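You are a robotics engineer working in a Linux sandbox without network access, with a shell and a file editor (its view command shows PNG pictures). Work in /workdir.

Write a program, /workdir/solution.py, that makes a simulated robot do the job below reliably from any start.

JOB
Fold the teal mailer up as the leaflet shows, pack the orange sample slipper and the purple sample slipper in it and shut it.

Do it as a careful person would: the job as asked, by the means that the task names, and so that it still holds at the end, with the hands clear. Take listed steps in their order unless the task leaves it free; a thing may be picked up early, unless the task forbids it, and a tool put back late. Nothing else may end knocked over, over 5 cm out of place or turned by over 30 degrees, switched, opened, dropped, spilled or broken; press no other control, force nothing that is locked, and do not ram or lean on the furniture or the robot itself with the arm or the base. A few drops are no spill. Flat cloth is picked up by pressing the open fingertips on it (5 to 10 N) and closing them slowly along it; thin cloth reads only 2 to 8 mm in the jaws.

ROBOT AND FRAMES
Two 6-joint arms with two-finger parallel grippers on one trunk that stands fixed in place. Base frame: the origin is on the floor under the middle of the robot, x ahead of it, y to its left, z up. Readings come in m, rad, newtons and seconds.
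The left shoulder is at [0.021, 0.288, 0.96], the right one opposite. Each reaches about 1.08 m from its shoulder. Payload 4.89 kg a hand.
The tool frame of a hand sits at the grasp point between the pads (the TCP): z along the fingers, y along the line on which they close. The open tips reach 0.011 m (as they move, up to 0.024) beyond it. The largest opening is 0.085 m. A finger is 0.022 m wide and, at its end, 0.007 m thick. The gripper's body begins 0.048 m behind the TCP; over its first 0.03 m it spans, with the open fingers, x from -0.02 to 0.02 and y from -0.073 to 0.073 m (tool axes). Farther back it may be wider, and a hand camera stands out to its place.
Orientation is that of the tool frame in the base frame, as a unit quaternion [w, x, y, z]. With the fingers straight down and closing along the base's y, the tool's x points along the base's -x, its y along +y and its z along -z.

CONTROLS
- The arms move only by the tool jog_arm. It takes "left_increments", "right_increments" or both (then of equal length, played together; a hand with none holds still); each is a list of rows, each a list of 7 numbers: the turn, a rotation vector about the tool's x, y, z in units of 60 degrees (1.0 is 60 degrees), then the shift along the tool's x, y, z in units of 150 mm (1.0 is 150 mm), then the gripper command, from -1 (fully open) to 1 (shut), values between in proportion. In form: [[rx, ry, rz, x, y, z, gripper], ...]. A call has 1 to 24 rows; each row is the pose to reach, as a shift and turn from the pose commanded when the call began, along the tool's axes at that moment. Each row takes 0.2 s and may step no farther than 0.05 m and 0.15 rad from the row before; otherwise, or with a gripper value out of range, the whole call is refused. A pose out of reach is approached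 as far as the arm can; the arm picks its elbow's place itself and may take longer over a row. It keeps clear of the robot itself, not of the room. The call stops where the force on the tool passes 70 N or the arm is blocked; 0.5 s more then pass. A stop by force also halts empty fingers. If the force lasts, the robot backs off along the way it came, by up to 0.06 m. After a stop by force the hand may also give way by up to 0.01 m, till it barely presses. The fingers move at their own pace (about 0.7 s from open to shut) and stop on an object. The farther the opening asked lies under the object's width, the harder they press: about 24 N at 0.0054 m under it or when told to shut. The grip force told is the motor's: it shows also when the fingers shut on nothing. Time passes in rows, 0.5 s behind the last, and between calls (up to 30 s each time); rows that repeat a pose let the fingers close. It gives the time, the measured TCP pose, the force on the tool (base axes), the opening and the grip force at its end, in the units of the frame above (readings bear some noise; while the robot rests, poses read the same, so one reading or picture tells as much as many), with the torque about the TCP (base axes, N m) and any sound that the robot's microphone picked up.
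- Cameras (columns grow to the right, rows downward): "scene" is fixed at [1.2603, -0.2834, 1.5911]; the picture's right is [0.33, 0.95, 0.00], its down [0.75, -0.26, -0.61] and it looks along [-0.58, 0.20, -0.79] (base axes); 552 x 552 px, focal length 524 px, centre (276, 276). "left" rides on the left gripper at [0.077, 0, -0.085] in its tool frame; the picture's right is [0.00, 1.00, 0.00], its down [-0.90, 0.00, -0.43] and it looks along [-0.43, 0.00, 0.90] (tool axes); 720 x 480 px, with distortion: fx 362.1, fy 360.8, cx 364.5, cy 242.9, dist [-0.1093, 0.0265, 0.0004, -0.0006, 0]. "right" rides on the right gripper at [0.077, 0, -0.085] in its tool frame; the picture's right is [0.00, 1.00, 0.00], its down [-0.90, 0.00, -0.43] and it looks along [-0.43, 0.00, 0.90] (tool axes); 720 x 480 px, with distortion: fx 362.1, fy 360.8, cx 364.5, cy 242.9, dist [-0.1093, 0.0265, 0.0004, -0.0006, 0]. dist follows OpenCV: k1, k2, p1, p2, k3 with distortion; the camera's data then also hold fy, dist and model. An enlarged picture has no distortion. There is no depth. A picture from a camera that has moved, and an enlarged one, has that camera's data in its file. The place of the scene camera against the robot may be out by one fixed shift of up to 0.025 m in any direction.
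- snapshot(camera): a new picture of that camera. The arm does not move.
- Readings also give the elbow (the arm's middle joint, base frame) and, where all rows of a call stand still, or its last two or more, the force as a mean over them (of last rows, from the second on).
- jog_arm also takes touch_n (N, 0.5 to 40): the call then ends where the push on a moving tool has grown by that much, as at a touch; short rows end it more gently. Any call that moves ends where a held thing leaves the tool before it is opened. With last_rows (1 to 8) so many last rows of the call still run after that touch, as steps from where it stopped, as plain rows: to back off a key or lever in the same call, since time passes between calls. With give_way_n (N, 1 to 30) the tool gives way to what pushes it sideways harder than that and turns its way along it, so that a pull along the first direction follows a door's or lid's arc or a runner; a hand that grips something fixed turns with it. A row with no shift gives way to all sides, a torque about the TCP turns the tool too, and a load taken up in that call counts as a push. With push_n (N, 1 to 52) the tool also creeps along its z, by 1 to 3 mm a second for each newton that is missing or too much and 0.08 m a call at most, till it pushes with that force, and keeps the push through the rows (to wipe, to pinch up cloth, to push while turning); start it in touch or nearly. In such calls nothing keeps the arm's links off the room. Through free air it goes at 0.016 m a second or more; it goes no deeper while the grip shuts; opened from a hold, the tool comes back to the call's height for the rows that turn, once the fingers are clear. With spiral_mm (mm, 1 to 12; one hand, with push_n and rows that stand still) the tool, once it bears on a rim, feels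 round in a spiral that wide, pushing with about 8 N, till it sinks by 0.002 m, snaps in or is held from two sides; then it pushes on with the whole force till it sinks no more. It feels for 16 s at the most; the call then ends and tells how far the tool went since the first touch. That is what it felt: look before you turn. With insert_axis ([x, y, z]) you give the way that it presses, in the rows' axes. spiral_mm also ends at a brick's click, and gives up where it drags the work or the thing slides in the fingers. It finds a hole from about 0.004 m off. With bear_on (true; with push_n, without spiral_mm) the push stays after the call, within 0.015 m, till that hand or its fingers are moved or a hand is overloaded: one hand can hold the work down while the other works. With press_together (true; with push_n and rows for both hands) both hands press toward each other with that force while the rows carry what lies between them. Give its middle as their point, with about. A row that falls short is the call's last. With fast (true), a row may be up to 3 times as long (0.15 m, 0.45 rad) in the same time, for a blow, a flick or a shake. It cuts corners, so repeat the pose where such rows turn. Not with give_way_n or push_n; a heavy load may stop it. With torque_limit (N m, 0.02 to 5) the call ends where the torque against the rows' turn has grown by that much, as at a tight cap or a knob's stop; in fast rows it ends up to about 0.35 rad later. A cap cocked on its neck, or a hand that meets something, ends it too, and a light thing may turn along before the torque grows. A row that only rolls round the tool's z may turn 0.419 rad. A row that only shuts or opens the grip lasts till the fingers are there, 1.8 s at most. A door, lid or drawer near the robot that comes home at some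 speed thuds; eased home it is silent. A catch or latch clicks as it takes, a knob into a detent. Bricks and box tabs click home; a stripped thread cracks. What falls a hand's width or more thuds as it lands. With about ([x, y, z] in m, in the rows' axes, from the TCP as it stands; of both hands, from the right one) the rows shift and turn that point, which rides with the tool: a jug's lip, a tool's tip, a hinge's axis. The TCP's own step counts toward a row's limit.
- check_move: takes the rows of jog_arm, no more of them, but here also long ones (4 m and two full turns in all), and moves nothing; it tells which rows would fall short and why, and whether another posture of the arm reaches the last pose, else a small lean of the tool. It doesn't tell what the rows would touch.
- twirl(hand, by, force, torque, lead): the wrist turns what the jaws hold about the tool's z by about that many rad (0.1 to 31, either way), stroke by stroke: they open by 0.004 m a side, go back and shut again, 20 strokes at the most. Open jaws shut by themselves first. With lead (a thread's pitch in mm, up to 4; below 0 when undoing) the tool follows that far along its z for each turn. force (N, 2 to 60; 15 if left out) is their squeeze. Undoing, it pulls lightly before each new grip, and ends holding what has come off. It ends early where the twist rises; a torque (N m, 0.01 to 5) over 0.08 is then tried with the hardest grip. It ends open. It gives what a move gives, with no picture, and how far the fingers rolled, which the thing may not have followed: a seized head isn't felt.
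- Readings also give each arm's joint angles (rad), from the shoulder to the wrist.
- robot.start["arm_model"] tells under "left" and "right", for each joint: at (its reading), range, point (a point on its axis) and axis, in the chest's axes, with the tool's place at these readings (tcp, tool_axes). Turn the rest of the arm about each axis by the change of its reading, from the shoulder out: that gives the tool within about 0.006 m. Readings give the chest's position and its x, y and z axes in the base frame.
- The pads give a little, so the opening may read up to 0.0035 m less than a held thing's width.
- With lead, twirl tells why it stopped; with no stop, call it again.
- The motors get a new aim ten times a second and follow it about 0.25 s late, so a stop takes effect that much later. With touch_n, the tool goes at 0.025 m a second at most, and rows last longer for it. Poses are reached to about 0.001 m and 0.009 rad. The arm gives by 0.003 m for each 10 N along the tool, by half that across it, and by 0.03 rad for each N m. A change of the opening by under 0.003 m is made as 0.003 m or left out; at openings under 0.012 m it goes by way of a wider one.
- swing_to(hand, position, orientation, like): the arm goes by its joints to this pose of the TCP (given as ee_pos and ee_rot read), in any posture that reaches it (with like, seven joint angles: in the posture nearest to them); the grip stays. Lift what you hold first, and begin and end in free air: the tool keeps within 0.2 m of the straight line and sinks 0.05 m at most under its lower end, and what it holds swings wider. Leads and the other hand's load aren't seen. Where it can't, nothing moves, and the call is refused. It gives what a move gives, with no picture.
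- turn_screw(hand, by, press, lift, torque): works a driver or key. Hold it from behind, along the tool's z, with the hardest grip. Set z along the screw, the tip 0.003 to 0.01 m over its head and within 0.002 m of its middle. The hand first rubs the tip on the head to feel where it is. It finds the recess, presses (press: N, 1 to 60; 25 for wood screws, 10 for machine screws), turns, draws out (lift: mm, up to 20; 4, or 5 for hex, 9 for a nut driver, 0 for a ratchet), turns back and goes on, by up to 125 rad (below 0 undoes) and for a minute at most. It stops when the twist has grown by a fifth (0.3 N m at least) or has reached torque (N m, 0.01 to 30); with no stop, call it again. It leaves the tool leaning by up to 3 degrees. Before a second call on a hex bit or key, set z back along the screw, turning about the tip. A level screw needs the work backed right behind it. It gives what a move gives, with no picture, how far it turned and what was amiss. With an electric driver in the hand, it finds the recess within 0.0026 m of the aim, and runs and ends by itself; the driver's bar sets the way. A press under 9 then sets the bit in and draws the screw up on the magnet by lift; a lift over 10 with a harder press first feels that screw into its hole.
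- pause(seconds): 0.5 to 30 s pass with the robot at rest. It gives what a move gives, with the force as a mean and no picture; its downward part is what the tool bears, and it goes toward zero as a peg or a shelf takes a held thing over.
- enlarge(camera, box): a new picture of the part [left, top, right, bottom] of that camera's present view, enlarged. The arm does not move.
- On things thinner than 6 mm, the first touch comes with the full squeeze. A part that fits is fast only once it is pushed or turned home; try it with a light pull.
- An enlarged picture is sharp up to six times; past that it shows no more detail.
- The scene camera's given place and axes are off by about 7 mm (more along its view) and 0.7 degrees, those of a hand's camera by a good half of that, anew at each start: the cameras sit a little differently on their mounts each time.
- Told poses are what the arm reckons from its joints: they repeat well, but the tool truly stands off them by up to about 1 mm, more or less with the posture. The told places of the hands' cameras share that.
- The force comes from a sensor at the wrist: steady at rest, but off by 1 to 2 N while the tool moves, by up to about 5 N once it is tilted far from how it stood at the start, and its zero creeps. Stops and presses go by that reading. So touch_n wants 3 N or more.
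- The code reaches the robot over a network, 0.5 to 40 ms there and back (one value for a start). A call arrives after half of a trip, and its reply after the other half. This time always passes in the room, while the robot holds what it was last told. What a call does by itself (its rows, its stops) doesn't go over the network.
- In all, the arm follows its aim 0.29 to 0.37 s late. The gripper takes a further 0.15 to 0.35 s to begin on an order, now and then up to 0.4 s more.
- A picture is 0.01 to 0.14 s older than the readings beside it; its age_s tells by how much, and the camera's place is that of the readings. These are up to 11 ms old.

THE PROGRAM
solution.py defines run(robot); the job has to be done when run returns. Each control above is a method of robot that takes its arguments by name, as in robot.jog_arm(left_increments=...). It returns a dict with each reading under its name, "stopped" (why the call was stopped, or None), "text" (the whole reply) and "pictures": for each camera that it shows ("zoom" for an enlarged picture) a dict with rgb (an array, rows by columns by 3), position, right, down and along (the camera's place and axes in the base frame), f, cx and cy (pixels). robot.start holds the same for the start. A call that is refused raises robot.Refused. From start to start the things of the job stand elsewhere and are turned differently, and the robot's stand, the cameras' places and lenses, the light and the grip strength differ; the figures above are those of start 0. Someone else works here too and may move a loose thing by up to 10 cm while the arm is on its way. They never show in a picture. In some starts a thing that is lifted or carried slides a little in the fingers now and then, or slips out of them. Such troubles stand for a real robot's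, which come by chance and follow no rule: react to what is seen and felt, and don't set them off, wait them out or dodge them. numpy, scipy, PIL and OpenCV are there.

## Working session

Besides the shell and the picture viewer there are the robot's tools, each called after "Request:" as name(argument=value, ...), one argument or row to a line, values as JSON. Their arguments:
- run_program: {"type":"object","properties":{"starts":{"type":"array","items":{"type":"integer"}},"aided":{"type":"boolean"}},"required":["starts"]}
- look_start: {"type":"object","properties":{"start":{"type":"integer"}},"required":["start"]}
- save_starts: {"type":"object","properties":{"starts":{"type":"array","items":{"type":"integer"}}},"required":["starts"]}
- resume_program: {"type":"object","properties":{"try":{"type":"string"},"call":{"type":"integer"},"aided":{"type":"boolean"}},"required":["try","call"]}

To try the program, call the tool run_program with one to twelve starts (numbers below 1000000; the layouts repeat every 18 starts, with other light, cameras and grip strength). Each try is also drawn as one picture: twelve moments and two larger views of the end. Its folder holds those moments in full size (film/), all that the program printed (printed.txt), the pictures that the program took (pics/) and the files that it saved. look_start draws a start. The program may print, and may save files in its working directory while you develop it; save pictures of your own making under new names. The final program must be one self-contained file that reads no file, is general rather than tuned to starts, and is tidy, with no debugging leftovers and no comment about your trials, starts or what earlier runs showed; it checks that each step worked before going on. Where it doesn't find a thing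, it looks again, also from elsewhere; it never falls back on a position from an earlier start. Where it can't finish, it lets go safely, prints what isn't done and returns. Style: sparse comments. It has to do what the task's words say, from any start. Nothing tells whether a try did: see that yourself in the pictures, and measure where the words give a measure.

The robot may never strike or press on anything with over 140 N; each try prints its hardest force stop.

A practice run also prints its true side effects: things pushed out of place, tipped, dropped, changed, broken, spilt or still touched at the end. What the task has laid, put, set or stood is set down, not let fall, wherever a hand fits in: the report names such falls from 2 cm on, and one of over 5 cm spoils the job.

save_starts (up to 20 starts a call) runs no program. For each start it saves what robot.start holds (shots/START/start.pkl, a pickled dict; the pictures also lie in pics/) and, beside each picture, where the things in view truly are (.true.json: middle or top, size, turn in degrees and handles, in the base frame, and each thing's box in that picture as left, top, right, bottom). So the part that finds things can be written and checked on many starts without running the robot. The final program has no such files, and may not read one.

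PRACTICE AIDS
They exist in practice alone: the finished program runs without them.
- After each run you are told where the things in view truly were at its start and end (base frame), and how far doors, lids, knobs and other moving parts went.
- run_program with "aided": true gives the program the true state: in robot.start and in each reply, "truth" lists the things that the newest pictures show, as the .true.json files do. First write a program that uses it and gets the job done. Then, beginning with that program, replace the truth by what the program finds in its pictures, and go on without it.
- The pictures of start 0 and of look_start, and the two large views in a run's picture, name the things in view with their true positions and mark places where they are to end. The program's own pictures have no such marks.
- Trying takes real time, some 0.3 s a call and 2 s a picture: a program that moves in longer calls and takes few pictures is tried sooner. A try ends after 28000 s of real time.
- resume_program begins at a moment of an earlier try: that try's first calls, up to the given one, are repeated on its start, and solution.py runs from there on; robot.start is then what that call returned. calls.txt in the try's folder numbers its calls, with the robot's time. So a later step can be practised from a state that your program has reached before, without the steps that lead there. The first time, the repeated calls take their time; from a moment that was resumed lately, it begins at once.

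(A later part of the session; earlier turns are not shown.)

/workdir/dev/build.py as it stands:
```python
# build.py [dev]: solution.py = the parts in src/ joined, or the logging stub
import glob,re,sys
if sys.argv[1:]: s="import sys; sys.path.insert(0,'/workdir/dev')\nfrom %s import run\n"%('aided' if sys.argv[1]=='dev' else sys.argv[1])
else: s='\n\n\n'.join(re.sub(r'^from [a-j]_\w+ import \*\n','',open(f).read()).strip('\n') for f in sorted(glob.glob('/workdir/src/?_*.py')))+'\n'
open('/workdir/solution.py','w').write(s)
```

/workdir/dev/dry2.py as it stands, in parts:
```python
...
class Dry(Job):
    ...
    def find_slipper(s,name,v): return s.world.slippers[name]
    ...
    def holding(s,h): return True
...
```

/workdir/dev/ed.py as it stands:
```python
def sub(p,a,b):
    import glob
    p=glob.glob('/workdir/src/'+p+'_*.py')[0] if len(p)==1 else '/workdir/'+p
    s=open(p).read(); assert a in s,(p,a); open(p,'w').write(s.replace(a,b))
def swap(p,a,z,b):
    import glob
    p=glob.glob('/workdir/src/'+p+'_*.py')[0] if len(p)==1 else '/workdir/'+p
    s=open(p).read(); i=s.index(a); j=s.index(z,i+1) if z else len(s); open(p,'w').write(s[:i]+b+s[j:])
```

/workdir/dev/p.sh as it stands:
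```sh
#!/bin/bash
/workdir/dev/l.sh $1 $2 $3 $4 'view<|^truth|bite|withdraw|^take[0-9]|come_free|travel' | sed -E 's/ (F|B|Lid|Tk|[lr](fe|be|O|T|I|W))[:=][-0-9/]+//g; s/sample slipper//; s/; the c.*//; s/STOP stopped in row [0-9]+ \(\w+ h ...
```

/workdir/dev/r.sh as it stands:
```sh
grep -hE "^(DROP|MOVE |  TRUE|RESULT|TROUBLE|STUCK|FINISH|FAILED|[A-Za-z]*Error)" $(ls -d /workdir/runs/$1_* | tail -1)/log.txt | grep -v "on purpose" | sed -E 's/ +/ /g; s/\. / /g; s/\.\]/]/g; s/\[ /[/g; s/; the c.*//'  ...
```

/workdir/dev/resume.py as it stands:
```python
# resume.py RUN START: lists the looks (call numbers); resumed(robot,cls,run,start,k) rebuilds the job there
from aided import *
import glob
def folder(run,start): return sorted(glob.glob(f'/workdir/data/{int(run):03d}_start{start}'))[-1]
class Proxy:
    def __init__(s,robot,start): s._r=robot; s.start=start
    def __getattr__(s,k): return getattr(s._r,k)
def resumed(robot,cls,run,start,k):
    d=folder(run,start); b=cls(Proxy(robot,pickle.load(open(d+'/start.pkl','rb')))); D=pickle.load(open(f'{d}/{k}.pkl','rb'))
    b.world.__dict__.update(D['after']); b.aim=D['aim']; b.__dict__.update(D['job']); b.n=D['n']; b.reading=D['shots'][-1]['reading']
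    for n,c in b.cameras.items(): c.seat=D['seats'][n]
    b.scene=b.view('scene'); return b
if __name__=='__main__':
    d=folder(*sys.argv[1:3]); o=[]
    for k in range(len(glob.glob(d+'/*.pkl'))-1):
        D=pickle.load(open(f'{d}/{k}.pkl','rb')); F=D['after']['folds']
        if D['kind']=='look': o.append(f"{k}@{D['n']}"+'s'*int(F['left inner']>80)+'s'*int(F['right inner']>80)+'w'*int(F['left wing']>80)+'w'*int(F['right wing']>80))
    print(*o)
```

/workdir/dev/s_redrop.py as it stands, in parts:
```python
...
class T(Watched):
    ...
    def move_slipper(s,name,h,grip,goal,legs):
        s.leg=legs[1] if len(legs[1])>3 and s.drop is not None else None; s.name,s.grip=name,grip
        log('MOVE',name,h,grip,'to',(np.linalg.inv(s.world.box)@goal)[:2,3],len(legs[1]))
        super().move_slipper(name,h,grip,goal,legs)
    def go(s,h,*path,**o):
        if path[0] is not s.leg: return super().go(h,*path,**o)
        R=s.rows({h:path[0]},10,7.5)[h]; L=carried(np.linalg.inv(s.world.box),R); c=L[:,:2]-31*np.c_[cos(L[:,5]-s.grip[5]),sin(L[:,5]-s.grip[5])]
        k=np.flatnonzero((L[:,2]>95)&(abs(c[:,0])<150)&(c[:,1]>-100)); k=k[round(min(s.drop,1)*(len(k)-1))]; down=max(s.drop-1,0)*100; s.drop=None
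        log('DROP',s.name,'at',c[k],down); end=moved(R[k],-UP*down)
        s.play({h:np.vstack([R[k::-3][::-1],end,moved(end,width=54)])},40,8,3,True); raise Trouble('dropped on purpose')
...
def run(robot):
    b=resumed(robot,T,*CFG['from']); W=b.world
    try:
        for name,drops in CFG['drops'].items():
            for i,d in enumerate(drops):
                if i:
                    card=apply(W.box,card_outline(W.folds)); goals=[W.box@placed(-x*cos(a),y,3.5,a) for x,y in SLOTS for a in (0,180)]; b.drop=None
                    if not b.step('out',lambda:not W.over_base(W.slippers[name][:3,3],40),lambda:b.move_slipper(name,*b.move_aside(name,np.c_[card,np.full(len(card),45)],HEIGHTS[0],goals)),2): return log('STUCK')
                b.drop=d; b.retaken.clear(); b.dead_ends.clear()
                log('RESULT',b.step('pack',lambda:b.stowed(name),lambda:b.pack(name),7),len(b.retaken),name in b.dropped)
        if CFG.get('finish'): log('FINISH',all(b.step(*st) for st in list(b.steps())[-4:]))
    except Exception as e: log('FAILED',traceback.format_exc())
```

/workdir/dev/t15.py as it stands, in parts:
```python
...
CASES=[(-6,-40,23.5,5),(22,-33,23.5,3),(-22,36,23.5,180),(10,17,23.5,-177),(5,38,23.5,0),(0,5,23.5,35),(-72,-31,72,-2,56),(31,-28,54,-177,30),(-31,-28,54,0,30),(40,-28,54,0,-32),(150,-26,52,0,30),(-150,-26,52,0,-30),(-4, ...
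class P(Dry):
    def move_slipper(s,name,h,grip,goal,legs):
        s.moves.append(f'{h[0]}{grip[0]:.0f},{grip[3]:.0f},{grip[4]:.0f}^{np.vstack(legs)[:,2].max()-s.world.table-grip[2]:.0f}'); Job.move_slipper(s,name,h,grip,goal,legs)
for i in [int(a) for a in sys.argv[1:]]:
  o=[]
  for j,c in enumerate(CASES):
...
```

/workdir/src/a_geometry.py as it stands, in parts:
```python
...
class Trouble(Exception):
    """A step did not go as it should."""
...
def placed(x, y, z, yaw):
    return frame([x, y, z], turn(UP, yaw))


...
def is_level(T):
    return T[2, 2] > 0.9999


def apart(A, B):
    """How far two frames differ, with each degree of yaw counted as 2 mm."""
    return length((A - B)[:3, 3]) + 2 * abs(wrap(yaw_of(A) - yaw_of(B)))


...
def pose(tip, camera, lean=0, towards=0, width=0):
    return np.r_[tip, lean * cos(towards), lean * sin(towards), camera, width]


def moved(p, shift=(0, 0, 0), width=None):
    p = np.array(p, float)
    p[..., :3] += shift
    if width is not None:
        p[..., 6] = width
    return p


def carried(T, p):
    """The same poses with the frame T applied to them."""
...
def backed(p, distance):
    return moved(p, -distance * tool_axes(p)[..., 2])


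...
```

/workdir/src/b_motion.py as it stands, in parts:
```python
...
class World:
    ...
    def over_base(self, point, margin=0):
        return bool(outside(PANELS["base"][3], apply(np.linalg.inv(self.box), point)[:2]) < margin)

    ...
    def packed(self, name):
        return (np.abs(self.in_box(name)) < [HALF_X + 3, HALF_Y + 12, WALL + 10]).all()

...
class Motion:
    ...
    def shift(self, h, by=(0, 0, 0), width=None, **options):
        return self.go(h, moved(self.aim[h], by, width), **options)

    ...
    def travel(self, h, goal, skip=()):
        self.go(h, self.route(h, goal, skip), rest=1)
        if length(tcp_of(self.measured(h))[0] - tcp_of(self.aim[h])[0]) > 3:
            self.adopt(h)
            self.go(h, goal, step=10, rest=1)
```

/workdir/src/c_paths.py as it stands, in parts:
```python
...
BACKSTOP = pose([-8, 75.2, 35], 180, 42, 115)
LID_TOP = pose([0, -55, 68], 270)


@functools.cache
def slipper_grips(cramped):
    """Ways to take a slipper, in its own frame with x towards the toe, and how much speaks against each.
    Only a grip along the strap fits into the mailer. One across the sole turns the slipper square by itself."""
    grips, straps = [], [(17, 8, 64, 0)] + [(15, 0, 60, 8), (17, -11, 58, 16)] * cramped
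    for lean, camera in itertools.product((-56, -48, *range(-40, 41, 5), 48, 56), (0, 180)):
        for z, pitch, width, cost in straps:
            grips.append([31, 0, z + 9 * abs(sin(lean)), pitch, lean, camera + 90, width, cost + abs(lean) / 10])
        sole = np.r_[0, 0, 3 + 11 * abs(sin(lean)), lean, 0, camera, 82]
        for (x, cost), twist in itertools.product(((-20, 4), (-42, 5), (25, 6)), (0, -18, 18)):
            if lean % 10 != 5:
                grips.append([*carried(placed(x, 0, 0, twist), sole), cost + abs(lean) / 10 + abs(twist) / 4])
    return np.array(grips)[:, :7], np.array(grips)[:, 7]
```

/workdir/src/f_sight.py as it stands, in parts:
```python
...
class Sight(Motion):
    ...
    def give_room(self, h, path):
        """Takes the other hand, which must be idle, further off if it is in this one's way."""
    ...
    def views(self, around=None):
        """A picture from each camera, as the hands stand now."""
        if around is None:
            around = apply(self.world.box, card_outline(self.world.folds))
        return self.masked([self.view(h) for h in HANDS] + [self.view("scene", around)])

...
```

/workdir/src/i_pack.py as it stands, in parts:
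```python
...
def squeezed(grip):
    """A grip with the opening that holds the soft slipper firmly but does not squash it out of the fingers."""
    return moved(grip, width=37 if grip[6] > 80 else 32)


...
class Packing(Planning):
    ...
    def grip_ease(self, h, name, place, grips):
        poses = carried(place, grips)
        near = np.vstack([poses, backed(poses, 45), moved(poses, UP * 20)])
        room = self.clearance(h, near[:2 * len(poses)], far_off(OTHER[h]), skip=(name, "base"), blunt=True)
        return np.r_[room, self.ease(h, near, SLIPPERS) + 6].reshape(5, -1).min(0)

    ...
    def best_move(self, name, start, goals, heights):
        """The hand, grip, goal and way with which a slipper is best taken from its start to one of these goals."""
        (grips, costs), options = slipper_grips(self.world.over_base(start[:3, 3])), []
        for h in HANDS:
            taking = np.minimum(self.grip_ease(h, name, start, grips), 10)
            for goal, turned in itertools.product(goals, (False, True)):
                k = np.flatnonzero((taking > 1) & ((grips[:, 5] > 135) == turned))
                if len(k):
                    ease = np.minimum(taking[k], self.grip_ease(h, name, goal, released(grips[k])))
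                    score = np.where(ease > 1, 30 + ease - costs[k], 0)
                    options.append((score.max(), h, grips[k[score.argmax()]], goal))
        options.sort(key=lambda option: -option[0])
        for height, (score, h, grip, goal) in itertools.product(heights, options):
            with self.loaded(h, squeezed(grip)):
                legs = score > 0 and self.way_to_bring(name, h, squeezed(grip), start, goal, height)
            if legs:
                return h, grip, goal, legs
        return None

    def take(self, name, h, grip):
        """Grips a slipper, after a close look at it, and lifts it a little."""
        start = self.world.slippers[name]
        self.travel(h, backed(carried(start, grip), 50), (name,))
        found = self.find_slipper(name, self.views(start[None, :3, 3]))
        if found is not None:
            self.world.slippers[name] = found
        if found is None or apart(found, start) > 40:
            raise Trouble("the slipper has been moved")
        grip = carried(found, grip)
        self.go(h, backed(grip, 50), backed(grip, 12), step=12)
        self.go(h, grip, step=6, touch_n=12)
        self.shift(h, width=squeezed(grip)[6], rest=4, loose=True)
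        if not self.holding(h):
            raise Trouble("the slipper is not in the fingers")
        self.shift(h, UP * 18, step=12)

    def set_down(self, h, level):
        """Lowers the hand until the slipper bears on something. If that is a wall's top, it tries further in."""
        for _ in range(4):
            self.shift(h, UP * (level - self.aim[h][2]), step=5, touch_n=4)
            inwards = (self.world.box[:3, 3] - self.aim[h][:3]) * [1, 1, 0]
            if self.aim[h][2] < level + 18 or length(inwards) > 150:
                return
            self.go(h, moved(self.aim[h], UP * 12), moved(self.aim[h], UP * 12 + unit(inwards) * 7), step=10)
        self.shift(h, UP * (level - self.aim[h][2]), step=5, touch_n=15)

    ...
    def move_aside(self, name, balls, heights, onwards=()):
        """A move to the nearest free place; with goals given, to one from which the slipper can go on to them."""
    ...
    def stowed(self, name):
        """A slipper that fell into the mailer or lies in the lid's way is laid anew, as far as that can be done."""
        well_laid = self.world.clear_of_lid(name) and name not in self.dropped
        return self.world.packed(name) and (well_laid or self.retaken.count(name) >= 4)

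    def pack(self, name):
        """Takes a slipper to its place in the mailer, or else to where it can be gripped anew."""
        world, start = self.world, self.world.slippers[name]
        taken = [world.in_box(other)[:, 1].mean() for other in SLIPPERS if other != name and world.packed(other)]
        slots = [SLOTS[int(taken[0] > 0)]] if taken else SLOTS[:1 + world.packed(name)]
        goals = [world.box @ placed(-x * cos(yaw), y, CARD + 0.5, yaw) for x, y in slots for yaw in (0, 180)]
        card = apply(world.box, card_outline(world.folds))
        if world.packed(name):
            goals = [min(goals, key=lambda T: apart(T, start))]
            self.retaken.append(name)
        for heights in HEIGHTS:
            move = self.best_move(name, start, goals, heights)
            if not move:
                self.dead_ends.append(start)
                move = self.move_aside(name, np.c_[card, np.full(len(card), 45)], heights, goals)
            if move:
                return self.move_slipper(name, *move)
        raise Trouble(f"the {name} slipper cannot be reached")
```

```bash
cd /workdir && cat > dev/a.py <<'EOF'
from ed import *
sub('c',"[(15, 0, 60, 8), (17, -11, 58, 16)] * cramped","[(15, 0, 60, 8)] * cramped")
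sub('c',"LID_TOP = pose([0, -55, 68], 270)\n","""LID_TOP = pose([0, -55, 68], 270)
SHOVES = np.array([[66, 0, 16 + 9 * abs(sin(lean)), pitch, lean, camera, 0]
                   for lean in (0, -15, 15, -30, 30) for pitch in (-20, -30) for camera in (90, 270)])
""")
swap('i',"    def take(self","    def set_down",'''    def reach(self, name, h, grip):
        """Brings the fingers to a slipper, after a close look at it."""
        start = self.world.slippers[name]
        self.travel(h, backed(carried(start, grip), 50), (name,))
        found = self.find_slipper(name, self.views(start[None, :3, 3]))
        if found is not None:
            self.world.slippers[name] = found
        if found is None or apart(found, start) > 40:
            raise Trouble("the slipper has been moved")
        grip = carried(found, grip)
        self.go(h, backed(grip, 50), backed(grip, 12), step=12)
        self.go(h, grip, step=6, touch_n=12)

    def take(self, name, h, grip):
        self.reach(name, h, grip)
        self.shift(h, width=squeezed(grip)[6], rest=4, loose=True)
        if not self.holding(h):
            raise Trouble("the slipper is not in the fingers")
        self.shift(h, UP * 18, step=12)

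    def shove(self, name):
        """Pushes a slipper in the mailer back by its strap, if that makes room for the hand at its toe."""
        start = self.world.slippers[name]
        way = (start - self.world.box)[:3, 3] @ start[:3, 0] + 22
        ease = {h: self.grip_ease(h, name, start, SHOVES).clip(None, 4) for h in HANDS}
        h = max(HANDS, key=lambda h: ease[h].max())
        if way < 8 or not is_level(start) or ease[h].max() < -2:
            return False
        finger = SHOVES[ease[h].argmax()]
        self.give_room(h, carried(start, [finger, backed(finger, 60)]))
        self.reach(name, h, finger)
        self.shift(h, -way * start[:3, 0], step=5, touch_n=6)
        self.world.slippers[name] = start @ placed(3 - way, 0, 0, 0)
        self.go(h, backed(moved(self.aim[h], 3 * start[:3, 0]), 45), step=20)
        return True

''')
swap('i',"""        if world.packed(name):
            goals = [min""","        for heights in HEIGHTS",'''        if world.packed(name):
            goals = [min(goals, key=lambda T: apart(T, start))]
            self.retaken.append(name)
            if not self.best_move(name, start, goals, HEIGHTS[0]) and self.shove(name):
                return None
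''')
sub('i',"self.retaken.count(name) >= 4","self.retaken.count(name) >= 5")
sub('dev/t15.py',"class P(Dry):\n","""class P(Dry):
    def reach(s,name,h,grip):
        if grip[6]==0: s.moves.append(f'SH{h[0]}{grip[3]:.0f},{grip[4]:.0f}')
        super().reach(name,h,grip)
""")
EOF
cd dev && python3 a.py && cat dry2.py | head -70; timeout 550 python3 t15.py 0 5 9 14
```

```text
# kinematic dry run of the whole job: dry2.py [layouts]
from dry import *
from j_job import *
import time,traceback
CORN=pickle.load(open('/workdir/dev/corners.pkl','rb'))
class Dry(Job):
    def who(s): return '<'.join([f.function for f in inspect.stack(0)[2:12] if f.function not in ('play','go','shift','nudge','<lambda>','step','work','<module>','withdraw_both','look','route')][:2])
    def play(s,paths,step=40,degrees=7.5,rest=0,loose=False,**o):
        rows=s.rows(paths,step,degrees); s.calls+=-(-len(next(iter(rows.values())))//24); s.t+=0.2*(len(next(iter(rows.values())))+rest)+0.5
        for h,r in rows.items():
            spare,roll,b=s.arms[h].solve(r); c,rad=b[...,:3],b[...,3]
            m={'spare':spare.min()-5,'roll':173-np.abs(roll).max(),'room':(s.world.room_distance(c)-rad).min()-12,'arms':gap_between(b,s.arms[OTHER[h]].solve(s.aim[OTHER[h]])[2])-4}
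            w=s.who()
            if 'slipper' not in w: m['slipper']=(s.world.slipper_distance(c)-rad).min()+3
            for k,v in m.items():
                if v<0: s.notes[f'{w} {h[0]} {k}']=min(round(v),s.notes.get(f'{w} {h[0]} {k}',0))
            s.aim[h]=r[-1]
    def measured(s,h): return s.aim[h].copy() if hasattr(s,'aim') else super().measured(h)
    def width(s,h): return {0:3,32:35,37:42}.get(s.aim[h][6],s.aim[h][6]) if hasattr(s,'aim') else 85
    def press(s,h,p,force): s.travel(h,moved(p,UP*8)); s.go(h,p)
    def bite(s,h,touch,normal,force): s.travel(h,moved(touch,normal*7+UP*9)); s.go(h,touch); s.f=force+1; s.n=normal@s.world.box[:3,:3]; return None
    def felt(s,h,zero): return s.n*s.f*1.2+UP*s.f*0.6 if zero is None else UP*30
    def best_hold(s,*a):
        p,r=super().best_hold(*a)
        if r<3: s.notes['HOLD '+s.who()]=round(r)
        return p,r
    def view(s,*a): s.pics+=1
    def masked(s,v): return []
    def look(s,*a): s.withdraw_both(); s.views()
    def find_slipper(s,name,v): return s.world.slippers[name]
    def roll_side(s,h): super().roll_side(h); s.clicks=2
    def confirm(s,*a): pass
    def holding(s,h): return True
    def come_free(s): traceback.print_exc(limit=-4); raise SystemError
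    def survey(s,l):
        T=truths(s.i); W=s.world; W.box=true_box(T); W.leaflet=true_leaflet(T['mailer leaflet']); W.corner=CORN[s.i].copy(); W.corner[2,3]=739.5
        W.slippers={c:true_slipper(T[c+' sample slipper']) for c in SLIPPERS}; s.B0=W.box
        s.W=W.corner; W.corner=None; s.play,p=(lambda P,**k:s.aim.update({h:P[h][-1] for h in P})),s.play; s.overview(*l); W.corner=s.W; del s.play; s.round_trip()
    def carry(s,h,grip,stops): s.moves.append(f'C{h[0]}>{stops[-1][0,3]:.0f},{stops[-1][1,3]:.0f},{yaw_of(stops[-1]):.0f}'); super().carry(h,grip,stops)
    def move_slipper(s,name,h,grip,goal,legs):
        s.moves.append(f'{name[0]}{h[0]}({grip[0]:.0f},{length(grip[3:5]):.0f})>{goal[0,3]:.0f},{goal[1,3]:.0f}^{legs[0][5,2]-s.world.table-grip[2]:.0f}'); super().move_slipper(name,h,grip,goal,legs)
if __name__=='__main__':
  for i in [int(a) for a in sys.argv[1:]] or range(18):
    R=FakeRobot(i); R.Refused=KeyError; b=Dry(R); b.i=i; b.calls=b.t=b.pics=0; b.notes={}; b.moves=[]; t=time.time()
    try: print(*b.work()[:1],end="")
    except SystemError: pass
    except Trouble: traceback.print_exc(limit=-4)
    f=lambda B: f'({B[0,3]:.0f},{B[1,3]:.0f},{yaw_of(B):.0f})'
    print(i,f(b.B0),*[f(getattr(b,k)) for k in ('first_place',) if hasattr(b,k)],*b.moves,f'calls {b.calls} pics {b.pics} t {b.t:.0f} cpu {time.time()-t:.0f}',b.notes,flush=True)
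0 0:l31,0,0^22{'reach<reach l slipper': -14} 1:SHl-30,0+l31,8,0^22{'reach<reach l slipper': -16, 'shove<pack l slipper': -16} 2:SHl-30,30+l31,8,25^21{'reach<reach l slipper': -16, 'shove<pack l slipper': -16} 3:l31,0,20^21{'reach<reach l slipper': -14} 4:SHl-20,-30+l31,8,-25^21{'reach<reach l slipper': -14, 'shove<pack l slipper': -14} 5:l31,0,-20^21{'reach<reach l slipper': -14} 6:r-20,-48,0^97+l31,8,-25^85 5s{'travel<reach r slipper': -1, 'reach<reach l slipper': -13} 7:l31,0,0^85+l31,8,-20^85{'reach<reach l slipper': -14} 8:r31,0,-20^85{'reach<reach r slipper': -14} 9:l31,8,-25^98{'reach<reach l slipper': -13} 10:r31,8,0^85+l31,8,-20^85{'reach<reach r slipper': -13, 'reach<reach l slipper': -13} 11:l31,8,-25^98{'reach<reach l slipper': -13} 12:X 36s 13:l31,8,-25^85{'reach<reach l slipper': -13} 14:X 37s
5 0:l31,0,0^22{'reach<reach l slipper': -14} 1:SHl-30,0+l31,8,0^22{'reach<reach l slipper': -16, 'shove<pack l slipper': -16} 2:SHl-30,30+l31,8,25^21{'reach<reach l slipper': -16, 'shove<pack l slipper': -16} 3:l31,0,20^21{'reach<reach l slipper': -14} 4:SHl-20,-30+l31,8,-25^21{'reach<reach l slipper': -14, 'shove<pack l slipper': -14} 5:l31,0,-20^21{'reach<reach l slipper': -14} 6:r-20,10,-3^99+l31,8,-25^85 8s{'reach<reach l slipper': -13} 7:l31,0,0^85+l31,8,25^85{'reach<reach l slipper': -14} 8:l31,0,-20^85{'reach<reach l slipper': -14} 9:l31,8,-25^98{'reach<reach l slipper': -13} 10:r31,8,-25^85{'reach<reach r slipper': -13} 11:l31,8,-25^98{'reach<reach l slipper': -13} 12:X 34s 13:l31,8,-25^85{'reach<reach l slipper': -13} 14:X 40s
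9 0:l31,0,0^22{'reach<reach l slipper': -14} 1:SHl-30,0+l31,8,0^22{'reach<reach l slipper': -16, 'shove<pack l slipper': -16} 2:SHl-30,30+l31,8,25^21{'reach<reach l slipper': -16, 'shove<pack l slipper': -16} 3:l31,0,20^21{'reach<reach l slipper': -14} 4:SHl-20,-30+l31,8,-25^21{'reach<reach l slipper': -14, 'shove<pack l slipper': -14} 5:l31,0,-20^21{'reach<reach l slipper': -14} 6:r-20,-20,0^99+l31,8,25^85 10s{'reach<reach l slipper': -13} 7:l31,0,10^85+l31,8,25^85 4s{'reach<reach l slipper': -14} 8:l31,0,-20^85{'reach<reach l slipper': -14} 9:l31,8,-25^98{'reach<reach l slipper': -13} 10:r31,8,-25^85{'reach<reach r slipper': -13} 11:l31,8,-25^98{'reach<reach l slipper': -13} 12:X 31s 13:l31,8,-25^85{'reach<reach l slipper': -13} 14:X 39s
14 0:l31,0,0^22{'reach<reach l slipper': -14} 1:SHl-30,0+l31,8,0^22{'reach<reach l slipper': -16, 'shove<pack l slipper': -16} 2:SHl-30,30+l31,8,25^21{'reach<reach l slipper': -16, 'shove<pack l slipper': -16} 3:l31,0,20^21{'reach<reach l slipper': -14} 4:SHl-20,-30+l31,8,-25^21{'reach<reach l slipper': -14, 'shove<pack l slipper': -14} 5:l31,0,-20^21{'reach<reach l slipper': -14} 6:r-20,0,0^100+l31,8,25^85{'reach<reach l slipper': -13} 7:l31,0,10^85+l31,8,25^85{'reach<reach l slipper': -14} 8:l31,0,-20^85{'reach<reach l slipper': -14} 9:l31,8,-25^98{'reach<reach l slipper': -13} 10:r31,8,-25^85{'reach<reach r slipper': -13} 11:l31,8,-25^98{'reach<reach l slipper': -13} 12:X 33s 13:l31,8,-25^85{'reach<reach l slipper': -13} 14:X 36s
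```

```bash
cd /workdir && python3 dev/build.py s_redrop && cat solution.py && cat > dev/a.py <<'EOF'
from ed import *
sub('dev/s_redrop.py',"    def go(s,h","""    def reach(s,name,h,grip):
        if grip[6]==0: log('MOVE shove',name,h,grip)
        super().reach(name,h,grip)
    def go(s,h""")
EOF
cd dev && python3 a.py
```

```text
import sys; sys.path.insert(0,'/workdir/dev')
from s_redrop import run
```

Request:
resume_program(
  try="056_start41",
  call=320,
  aided=true,
)

```text
start 41: the program ran to its end; ended at 762 s after 116 calls; force stops 0; side effects: gift sample orange was dropped, not set down; orange sample slipper was let fall 8 cm into its place; picture: runs/060_start41/film.png
truly, at the start (base frame, m): teal mailer middle [0.745, 0.02, 0.741], turned -24.0 degrees; orange sample slipper middle [0.413, 0.004, 0.761], turned -38.0 degrees; teal mailer inside top [0.747, 0.023, 0.743], turned -24.0 degrees; purple sample slipper middle [1.035, 0.071, 0.761], turned -174.0 degrees; mailer leaflet middle [0.748, 0.515, 0.873], turned 0.0 degrees; teal mailer front wall middle [0.705, -0.072, 0.741], turned to 0.0 degrees (shut 90.0, open 0.0); teal mailer left lid wing middle [0.721, 0.249, 0.741], turned to 0.0 degrees (shut 90.0, open 0.0); teal mailer left front ear middle [0.588, -0.02, 0.741], turned to -0.0 degrees (shut 90.0, open 0.0); teal mailer left back ear middle [0.667, 0.161, 0.741], turned to 0.0 degrees (shut 90.0, open 0.0); teal mailer right front ear middle [0.823, -0.122, 0.741], turned to -0.0 degrees (shut 90.0, open 0.0); teal mailer left inner wall middle [0.557, 0.102, 0.741], turned to 0.0 degrees (shut 90.0, open 0.0); teal mailer left wall top middle [0.59, 0.088, 0.741], turned to 0.0 degrees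 (shut 90.0, open 0.0); teal mailer left outer wall middle [0.623, 0.073, 0.741], turned to 0.0 degrees (shut 90.0, open 0.0); teal mailer lid middle [0.824, 0.202, 0.741], turned to -0.0 degrees (shut 90.0, open 0.0); teal mailer tuck flap middle [0.862, 0.289, 0.741], turned to -0.0 degrees (shut 90.0, open 0.0); teal mailer right outer wall middle [0.867, -0.034, 0.741], turned to 0.0 degrees (shut 90.0, open 0.0)
truly, at the end (base frame, m): teal mailer middle [0.506, 0.003, 0.741], turned -90.0 degrees; orange sample slipper middle [0.538, 0.006, 0.764], turned -178.0 degrees; teal mailer inside top [0.51, 0.003, 0.743], turned -90.0 degrees; purple sample slipper middle [1.035, 0.071, 0.761], turned -174.0 degrees; teal mailer tuck flap middle [0.57, 0.004, 0.967], turned to 1.1 degrees (shut 90.0, open 0.0); teal mailer right lid wing middle [0.572, -0.11, 0.874], turned to 1.2 degrees (shut 90.0, open 0.0); teal mailer left lid wing middle [0.571, 0.117, 0.874], turned to 0.2 degrees (shut 90.0, open 0.0); teal mailer right wall top middle [0.506, -0.094, 0.807], turned to 87.2 degrees (shut 90.0, open 0.0); teal mailer left wall top middle [0.506, 0.101, 0.807], turned to 84.7 degrees (shut 90.0, open 0.0); teal mailer lid middle [0.572, 0.004, 0.872], turned to 1.0 degrees (shut 90.0, open 0.0); teal mailer right outer wall middle [0.506, -0.098, 0.774], turned to 89.6 degrees (shut 90.0, open 0.0); teal mailer left outer wall middle [0.506, 0.104, 0.774], turned to 89.6 degrees (shut 90.0, open 0.0); teal mailer right inner wall middle [0.506, -0.091, 0.775], turned to 92.2 degrees (shut 90.0, open 0.0); teal mailer left inner wall middle [0.506, 0.097, 0.775], turned to 94.7 degrees (shut 90.0, open 0.0); teal mailer right back ear middle [0.543, -0.094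, 0.773], turned to 89.6 degrees (shut 90.0, open 0.0); teal mailer front wall middle [0.438, 0.003, 0.774], turned to 89.4 degrees (shut 90.0, open 0.0)
truly, parts that move: teal mailer front wall turns from 90 (shut) to 0 (open) degrees: 0 at the start, 0 to 89.4 on the way, 89.4 at the end; teal mailer left lid wing turns from 90 (shut) to 0 (open) degrees: 0 at the start, 0 to 0.2 on the way, 0.2 at the end; teal mailer left front ear turns from 90 (shut) to 0 (open) degrees: -0 at the start, -0 to 89.6 on the way, 89.6 at the end; teal mailer left back ear turns from 90 (shut) to 0 (open) degrees: 0 at the start, 0 to 0 on the way, 0 at the end; teal mailer right front ear turns from 90 (shut) to 0 (open) degrees: -0 at the start, -0 to 89.6 on the way, 89.6 at the end; teal mailer left inner wall turns from 90 (shut) to 0 (open) degrees: 0 at the start, 0 to 94.7 on the way, 94.7 at the end; teal mailer left wall top turns from 90 (shut) to 0 (open) degrees: 0 at the start, 0 to 84.7 on the way, 84.7 at the end; teal mailer left outer wall turns from 90 (shut) to 0 (open) degrees: 0 at the start, 0 to 89.6 on the way, 89.6 at the end
pack: dropped on purpose
pack: dropped on purpose
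out: a move was stopped (stopped in row 2 (left hand): the held thing left the tool; the commanded pose is now the measured one)
```

```bash
cd /workdir; bash dev/r.sh 060; bash dev/p.sh 060 41 343 460 | head -70
```

```text
MOVE orange left [31 0 20.1 8 -20 270 64 ] to [-16 32] 6
DROP orange at [-16 32] 0.0
 TRUE2 [-9 21 25] 1 tilt 0 seen [-9 21 24] [1 0 0] box [505 3]
MOVE orange left [31 0 18.1 0 -20 270 60 ] to [-16 32] 1
 TRUE4 [-13 31 25] 2 tilt 0 seen [-14 30 24] [2 0 0] box [505 3]
RESULT True 1 False
MOVE orange left [31 0 18.1 0 -20 270 60 ] to [-16.6 191.5] 1
 TRUE6 [-18 193 22] -179 tilt 0 seen [-19 192 20] [-180 0 0] box [506 3]
MOVE orange left [31 0 20.1 8 -20 270 64 ] to [-16 32] 6
DROP orange at [-16 32] 25.0
 TRUE9 [-12 19 25] 0 tilt 0 seen [-14 20 24] [-1 0 0] box [506 3]
MOVE orange left [31 0 20.1 8 -20 270 64 ] to [-16 32] 1
 TRUE11 [-11 31 25] 2 tilt 0 seen [-12 31 24] [1 0 0] box [506 4]
RESULT True 1 False
MOVE orange left [31 0 18.1 0 -20 270 60 ] to [-15.2 190.9] 1
TROUBLE out Trouble('a move was stopped (stopped in row 2 (left hand): the held thing left the tool
 TRUE13 [-2 32 25] 2 tilt 0 seen [-2 32 24] [1 0 0] box [506 4]
TROUBLE out TypeError('Value after * must be an iterable, not NoneType')
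FAILED Traceback (most recent call last):
TypeError: Value after * must be an iterable, not NoneType
 TRUE2 [-9 21 25] 1 seen [-9 21 24] [1 0 0] box [505 3]
STEP pack at call 343
MOVE orange left [31 0 18.1 0 -20 270 60] to [-16 32] 1
take orange left [31 0 18.1 0 -20 270 60]
#344 travel L[22 3.3 68.3] f[-0.9 0.3 -0.1] w62
#348 reach L[21.7 16.9 33.2] f[0.1 0.4 0.1] w62
#349 reach L[22.3 20.7 21.8] f[-0.1 -0.1 0.1] w62
#350 take L[22.7 20.6 22.2] f[0.1 -0.1 0.9] w35
 MOVED orange  [526 9 765 -178] -> [526 10 782 -178] tilt 1
#351 take L[21.8 21.1 39.1] f[0.1 0.3 -0.9] w35 g12
 MOVED orange  [526 10 782 -178] -> [537 17 783 -178] tilt 1
#352 move_slipper L[15.3 32 39.9] f[0.2 -0.2 -0.7] w35 g13
bring true grip [28.5 -0.7 17.6 -91.8] 1
 MOVED orange  [537 17 783 -178] -> [538 17 765 -178] tilt 1
#353 set_down L[15.1 32.3 22.5] f[-0.9 0.5 0.6] w35 g12
#354 move_slipper L[15.2 31.5 21.6] f[-0.3 0.2 -0.2] w45
#355 move_slipper L[15.5 32.1 27.7] f[-0.1 0.2 -0.6] w48
#356 move_slipper L[15.3 16.5 69.5] f[-0.8 0.5 -0.8] w48
 TRUE4 [-13 31 25] 2 seen [-14 30 24] [2 0 0] box [505 3]
RESULT True 1 False
STEP out at call 360
MOVE orange left [31 0 18.1 0 -20 270 60] to [-16.6 191.5] 1
take orange left [31 0 18.1 0 -20 270 60]
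#361 travel L[18.7 14.4 68.1] f[-0.4 0 -0.4] w59
#365 reach L[18.6 27 32.7] f[-0.1 0 0.2] w59
#366 reach L[18.4 31 21.2] f[0 0.4 -0.2] w59
#367 take L[18.9 30.4 23.8] f[0.6 -0.1 2.9] w36
 MOVED orange  [536 12 766 -177] -> [536 13 782 -177] tilt 2
#368 take L[18.7 30.5 39.7] f[0.3 0.4 -0.8] w36 g12
 MOVED orange  [536 13 782 -177] -> [576 270 780 -176] tilt 2
#369 move_slipper L[-238.5 72.1 37.7] f[-0.3 -0.2 -0.4] w36 g12
 MOVED orange  [576 270 780 -176] -> [654 202 780 100] tilt 2
#370 move_slipper L[-195.6 120.6 38.1] f[-1.9 0.2 -0.5] w35 g11
 MOVED orange  [654 202 780 100] -> [693 36 779 8] tilt 2
#371 move_slipper L[-61.4 185.4 37.3] f[-1.3 0.2 -0.8] w35 g12
 MOVED orange  [693 36 779 8] -> [697 22 779 1] tilt 2
#372 move_slipper L[-46.9 192.7 37.7] f[-1.8 -0.1 -1.2] w35 g12
bring true grip [29.5 -0.8 20.1 -451.8] 2
 MOVED orange  [697 22 779 1] -> [697 22 763 1] tilt 2
#373 set_down L[-46.7 192.5 21.2] f[-1 0.7 0.5] w36 g12 STOP changed by as much as was asked
#374 move_slipper L[-46.2 192.4 20.8] f[-1.3 0.5 -0] w46
#375 move_slipper L[-46.2 192.6 27.3] f[-1 0.1 -0.4] w48
#376 move_slipper L[-46.5 207.8 69.1] f[-1.2 0.6 -0.4] w48
 TRUE6 [-18 193 22] -179 seen [-19 192 20] [-180 0 0] box [506 3]
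STEP pack at call 381
MOVE orange left [31 0 20.1 8 -20 270 64] to [-16 32] 6
take orange left [31 0 20.1 8 -20 270 64]
#382 travel L[-5.5 137.2 88.1] f[-1.6 0.8 0.1] w65
#383 travel L[-56.5 209.1 66.8] f[-1.6 0.2 -0.2] w65
#387 reach L[-49.7 199.1 31.6] f[-1.6 0.2 0.2] w65
#388 reach L[-48.7 194.8 21.7] f[-1.7 -0.3 1.9] w66
#389 take L[-49.6 194.5 21.1] f[-3.1 -0.4 1.4] w36
 MOVED orange  [698 18 763 -2] -> [699 17 781 -2] tilt 3
#390 take L[-48.4 195.3 38.4] f[-1.3 0.3 -1] w36 g13
 MOVED orange  [699 17 781 -2] -> [668 171 783 83] tilt 3
#391 move_slipper L[-173.2 127.8 40.6] f[-1.1 0.7 -0.4] w36 g13
 MOVED orange  [668 171 783 83] -> [642 277 782 179] tilt 3
#392 move_slipper L[-238.8 135.8 39.8] f[0.7 0.1 -0.7] w36 g13
#393 move_slipper L[-238.9 135.9 40.1] f[0.8 0.1 -0.8] w36 g13
confirm8 sup 0.82/412 apart 3.8 true 0.7
DROP orange at [-16 32] 25.0
 MOVED orange  [643 278 782 179] -> [525 15 764 -180]
#397 move_slipper L[14.6 31.5 79.8] f[0.4 0.2 -0.4] w54
TROUBLE pack Trouble('dropped on purpose') pack move_slipper move_slipper go
 TRUE9 [-12 19 25] 0 seen [-14 20 24] [-1 0 0] box [506 3]
STEP pack at call 403
MOVE orange left [31 0 20.1 8 -20 270 64] to [-16 32] 1
take orange left [31 0 20.1 8 -20 270 64]
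#405 travel L[23.7 2.2 69.8] f[0 0.5 -0.5] w64
#409 reach L[18.6 14.6 34.8] f[-0.1 0.2 -0.7] w64
```

```bash
cd /workdir && cat > dev/a.py <<'EOF'
from ed import *
sub('i',"slipper_grips(self.world.over_base(start[:3, 3]))","slipper_grips(not is_level(start))")
sub('c',"def slipper_grips(cramped):","def slipper_grips(tilted):")
sub('c',"[(15, 0, 60, 8)] * cramped","[(14, 0, 60, 12)] * tilted")
sub('dev/s_redrop.py',"lambda:b.move_slipper(name,*b.move_aside(name,np.c_[card,np.full(len(card),45)],HEIGHTS[0],goals)),2)","lambda:b.move_slipper(name,*b.move_aside(name,np.c_[card,np.full(len(card),45)],HEIGHTS[0],goals)) if b.best_move(name,W.slippers[name],goals,HEIGHTS[0]) else b.shove(name),4)")
EOF
cd dev && python3 a.py && echo '{"from":[56,41,21],"drops":{"orange":[0.8,0.55,0.35,0.15],"purple":[1.0,0.7,0.4]},"finish":true}' > redrop.json
```

```text
(no output)
```

Request:
resume_program(
  try="056_start41",
  call=320,
  aided=true,
)

```text
start 41: the program ran to its end; ended at 671 s after 82 calls; force stops 0; side effects: gift sample orange was dropped, not set down; orange sample slipper was let fall 8 cm into its place; picture: runs/061_start41/film.png
truly, at the start (base frame, m): teal mailer middle [0.745, 0.02, 0.741], turned -24.0 degrees; orange sample slipper middle [0.413, 0.004, 0.761], turned -38.0 degrees; teal mailer inside top [0.747, 0.023, 0.743], turned -24.0 degrees; purple sample slipper middle [1.035, 0.071, 0.761], turned -174.0 degrees; mailer leaflet middle [0.748, 0.515, 0.873], turned 0.0 degrees; teal mailer front wall middle [0.705, -0.072, 0.741], turned to 0.0 degrees (shut 90.0, open 0.0); teal mailer left lid wing middle [0.721, 0.249, 0.741], turned to 0.0 degrees (shut 90.0, open 0.0); teal mailer left front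 ear middle [0.588, -0.02, 0.741], turned to -0.0 degrees (shut 90.0, open 0.0); teal mailer left back ear middle [0.667, 0.161, 0.741], turned to 0.0 degrees (shut 90.0, open 0.0); teal mailer right front ear middle [0.823, -0.122, 0.741], turned to -0.0 degrees (shut 90.0, open 0.0); teal mailer left inner wall middle [0.557, 0.102, 0.741], turned to 0.0 degrees (shut 90.0, open 0.0); teal mailer left wall top middle [0.59, 0.088, 0.741], turned to 0.0 degrees (shut 90.0, open 0.0); teal mailer left outer wall middle [0.623, 0.073, 0.741], turned to 0.0 degrees (shut 90.0, open 0.0); teal mailer lid middle [0.824, 0.202, 0.741], turned to -0.0 degrees (shut 90.0, open 0.0); teal mailer tuck flap middle [0.862, 0.289, 0.741], turned to -0.0 degrees (shut 90.0, open 0.0); teal mailer right outer wall middle [0.867, -0.034, 0.741], turned to 0.0 degrees (shut 90.0, open 0.0)
truly, at the end (base frame, m): teal mailer middle [0.506, 0.02, 0.741], turned -92.0 degrees; orange sample slipper middle [0.478, 0.037, 0.764], turned 177.0 degrees; teal mailer inside top [0.51, 0.02, 0.743], turned -92.0 degrees; purple sample slipper middle [1.035, 0.071, 0.761], turned -174.0 degrees; teal mailer tuck flap middle [0.57, 0.018, 0.967], turned to 1.1 degrees (shut 90.0, open 0.0); teal mailer right lid wing middle [0.568, -0.096, 0.874], turned to 1.2 degrees (shut 90.0, open 0.0); teal mailer left lid wing middle [0.576, 0.132, 0.874], turned to 0.2 degrees (shut 90.0, open 0.0); teal mailer left wall top middle [0.51, 0.118, 0.807], turned to 84.7 degrees (shut 90.0, open 0.0); teal mailer lid middle [0.572, 0.018, 0.872], turned to 0.8 degrees (shut 90.0, open 0.0); teal mailer right wall top middle [0.503, -0.078, 0.807], turned to 87.2 degrees (shut 90.0, open 0.0); teal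 mailer left outer wall middle [0.51, 0.121, 0.774], turned to 89.6 degrees (shut 90.0, open 0.0); teal mailer left inner wall middle [0.51, 0.114, 0.775], turned to 94.7 degrees (shut 90.0, open 0.0); teal mailer right outer wall middle [0.503, -0.081, 0.774], turned to 89.6 degrees (shut 90.0, open 0.0); teal mailer right inner wall middle [0.503, -0.074, 0.775], turned to 92.2 degrees (shut 90.0, open 0.0); teal mailer right back ear middle [0.54, -0.079, 0.773], turned to 89.6 degrees (shut 90.0, open 0.0); teal mailer front wall middle [0.438, 0.022, 0.774], turned to 89.4 degrees (shut 90.0, open 0.0)
truly, parts that move: teal mailer front wall turns from 90 (shut) to 0 (open) degrees: 0 at the start, 0 to 89.4 on the way, 89.4 at the end; teal mailer left lid wing turns from 90 (shut) to 0 (open) degrees: 0 at the start, 0 to 0.2 on the way, 0.2 at the end; teal mailer left front ear turns from 90 (shut) to 0 (open) degrees: -0 at the start, -0 to 89.6 on the way, 89.6 at the end; teal mailer left back ear turns from 90 (shut) to 0 (open) degrees: 0 at the start, 0 to 0 on the way, 0 at the end; teal mailer right front ear turns from 90 (shut) to 0 (open) degrees: -0 at the start, -0 to 89.6 on the way, 89.6 at the end; teal mailer left inner wall turns from 90 (shut) to 0 (open) degrees: 0 at the start, 0 to 94.7 on the way, 94.7 at the end; teal mailer left wall top turns from 90 (shut) to 0 (open) degrees: 0 at the start, 0 to 84.7 on the way, 84.7 at the end; teal mailer left outer wall turns from 90 (shut) to 0 (open) degrees: 0 at the start, 0 to 89.6 on the way, 89.6 at the end
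pack: dropped on purpose
```

```bash
cd /workdir; bash dev/r.sh 061; bash dev/p.sh 061 41 343 460 | grep -v "^take\|^STEP" | head -40
```

```text
MOVE orange left [31 0 20.1 8 -20 270 64 ] to [-16 32] 6
DROP orange at [-16 -6.7] 0
 TRUE2 [-11 -24 25] 0 tilt 0 seen [-12 -24 24] [-1 0 0] box [505 3]
MOVE shove orange left [66 0 16 -20 0 270 0]
 TRUE3 [-16 -23 25] -1 tilt 0 seen [-17 -24 24] [-1 0 0] box [505 8]
MOVE orange left [31 0 17 8 0 270 64] to [-12 -29] 1
 TRUE5 [-7 -29 25] 0 tilt 0 seen [-7 -31 24] [-0 0 0] box [505 8]
RESULT True 2 False
MOVE shove orange left [66 0 16 -20 0 270 0]
 TRUE6 [-12 -29 25] -1 tilt 0 seen [-13 -31 24] [-1 0 0] box [506 16]
MOVE shove orange left [66 0 16 -20 0 270 0]
 TRUE7 [-15 -29 25] -1 tilt 0 seen [-17 -31 24] [-1 0 0] box [507 21]
 TRUE8 [-16 -29 25] -1 tilt 0 seen [-17 -31 24] [-1 0 0] box [507 20]
 TRUE9 [-15 -29 25] -1 tilt 0 seen [-17 -31 24] [-1 0 0] box [507 21]
STUCK
 TRUE2 [-11 -24 25] 0 seen [-12 -24 24] [-1 0 0] box [505 3]
MOVE shove orange left [66 0 16 -20 0 270 0]
#344 travel L[37.6 -25 65.7] f[-1.9 -0.2 -0.2] w0
#348 reach L[50.5 -24.5 29.9] f[-2.1 0.3 0.8] w0
#349 reach L[54.6 -24.9 18.8] f[-1.8 0.4 0.3] w0
 MOVED orange  [481 14 764 -180] -> [482 24 764 179]
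#350 shove L[45 -25.1 19.2] f[-1.6 0.3 -0.9] w0 | BOX [-4.8 -0.1 1.5] -0.2
#351 shove L[31.8 -25.2 61.1] f[-1.2 0.3 -0.5] w0
 TRUE3 [-16 -23 25] -1 seen [-17 -24 24] [-1 0 0] box [505 8]
MOVE orange left [31 0 17 8 0 270 64] to [-12 -29] 1
#356 travel L[21.3 -24.5 69.3] f[-0.3 0.2 -0.3] w64
#360 reach L[16.5 -26.4 32] f[0.1 0.5 0.1] w64
#361 reach L[15.4 -25.7 21.1] f[0.7 -0.7 1.9] w64
#362 take L[15.3 -26.3 20.8] f[0.6 -0.6 1.1] w36 | BOX [-1.7 -0.4 1.5] -0.7
 MOVED orange  [485 28 766 174] -> [485 28 784 174] tilt 2
#363 take L[14.4 -26.5 38.2] f[-0.4 -0.3 -1] w35 g13
#364 move_slipper L[19.8 -29.3 38.1] f[-0.3 0.2 -1] w35 g13
bring true grip [33.8 -1.8 15.5 -85.3] 2
 MOVED orange  [481 23 784 175] -> [481 23 766 175] tilt 2
#365 set_down L[19.8 -29.3 21.1] f[0.1 0.2 0.1] w35 g12
 MOVED orange  [481 23 766 175] -> [477 15 764 179]
#366 move_slipper L[19.9 -29.5 20.2] f[-0.5 0 0.2] w46
#367 move_slipper L[20.1 -29.3 26.4] f[-0.3 0.3 -0.6] w52
#368 move_slipper L[26.3 -29.4 71.5] f[-0.5 0.3 -1.1] w52
 TRUE5 [-7 -29 25] 0 seen [-7 -31 24] [-0 0 0] box [505 8]
RESULT True 2 False
MOVE shove orange left [66 0 16 -20 0 270 0]
#373 travel L[42.9 -31.1 65.6] f[-1.7 0.3 0.5] w0
#377 reach L[55.8 -30.3 30.3] f[-1.5 0.1 -0.1] w0
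#378 reach L[59.9 -30 19.3] f[-1.7 -0.1 -0.1] w0
 MOVED orange  [476 15 764 180] -> [477 29 764 178]
#379 shove L[45.5 -30.4 19.6] f[-0.9 -0.4 0.1] w0 | BOX [-7.7 0.6 1.5] -0.7
#380 shove L[32.3 -31 61.1] f[-1.2 -0.1 -0.7] w0
 TRUE6 [-12 -29 25] -1 seen [-13 -31 24] [-1 0 0] box [506 16]
MOVE shove orange left [66 0 16 -20 0 270 0]
#385 travel L[37.2 -32.4 66] f[-1.7 0.3 0.1] w0
#389 reach L[50.9 -31.3 30.2] f[-1.6 -0 -0.1] w0
#390 reach L[55.1 -31.7 19.3] f[-1.8 0.1 -0.2] w0
 MOVED orange  [477 29 764 178] -> [478 37 764 177]
#391 shove L[45.4 -31 19.6] f[-1.1 -0.3 0.5] w0 | BOX [-4 -0.1 1.5] -0.5
```

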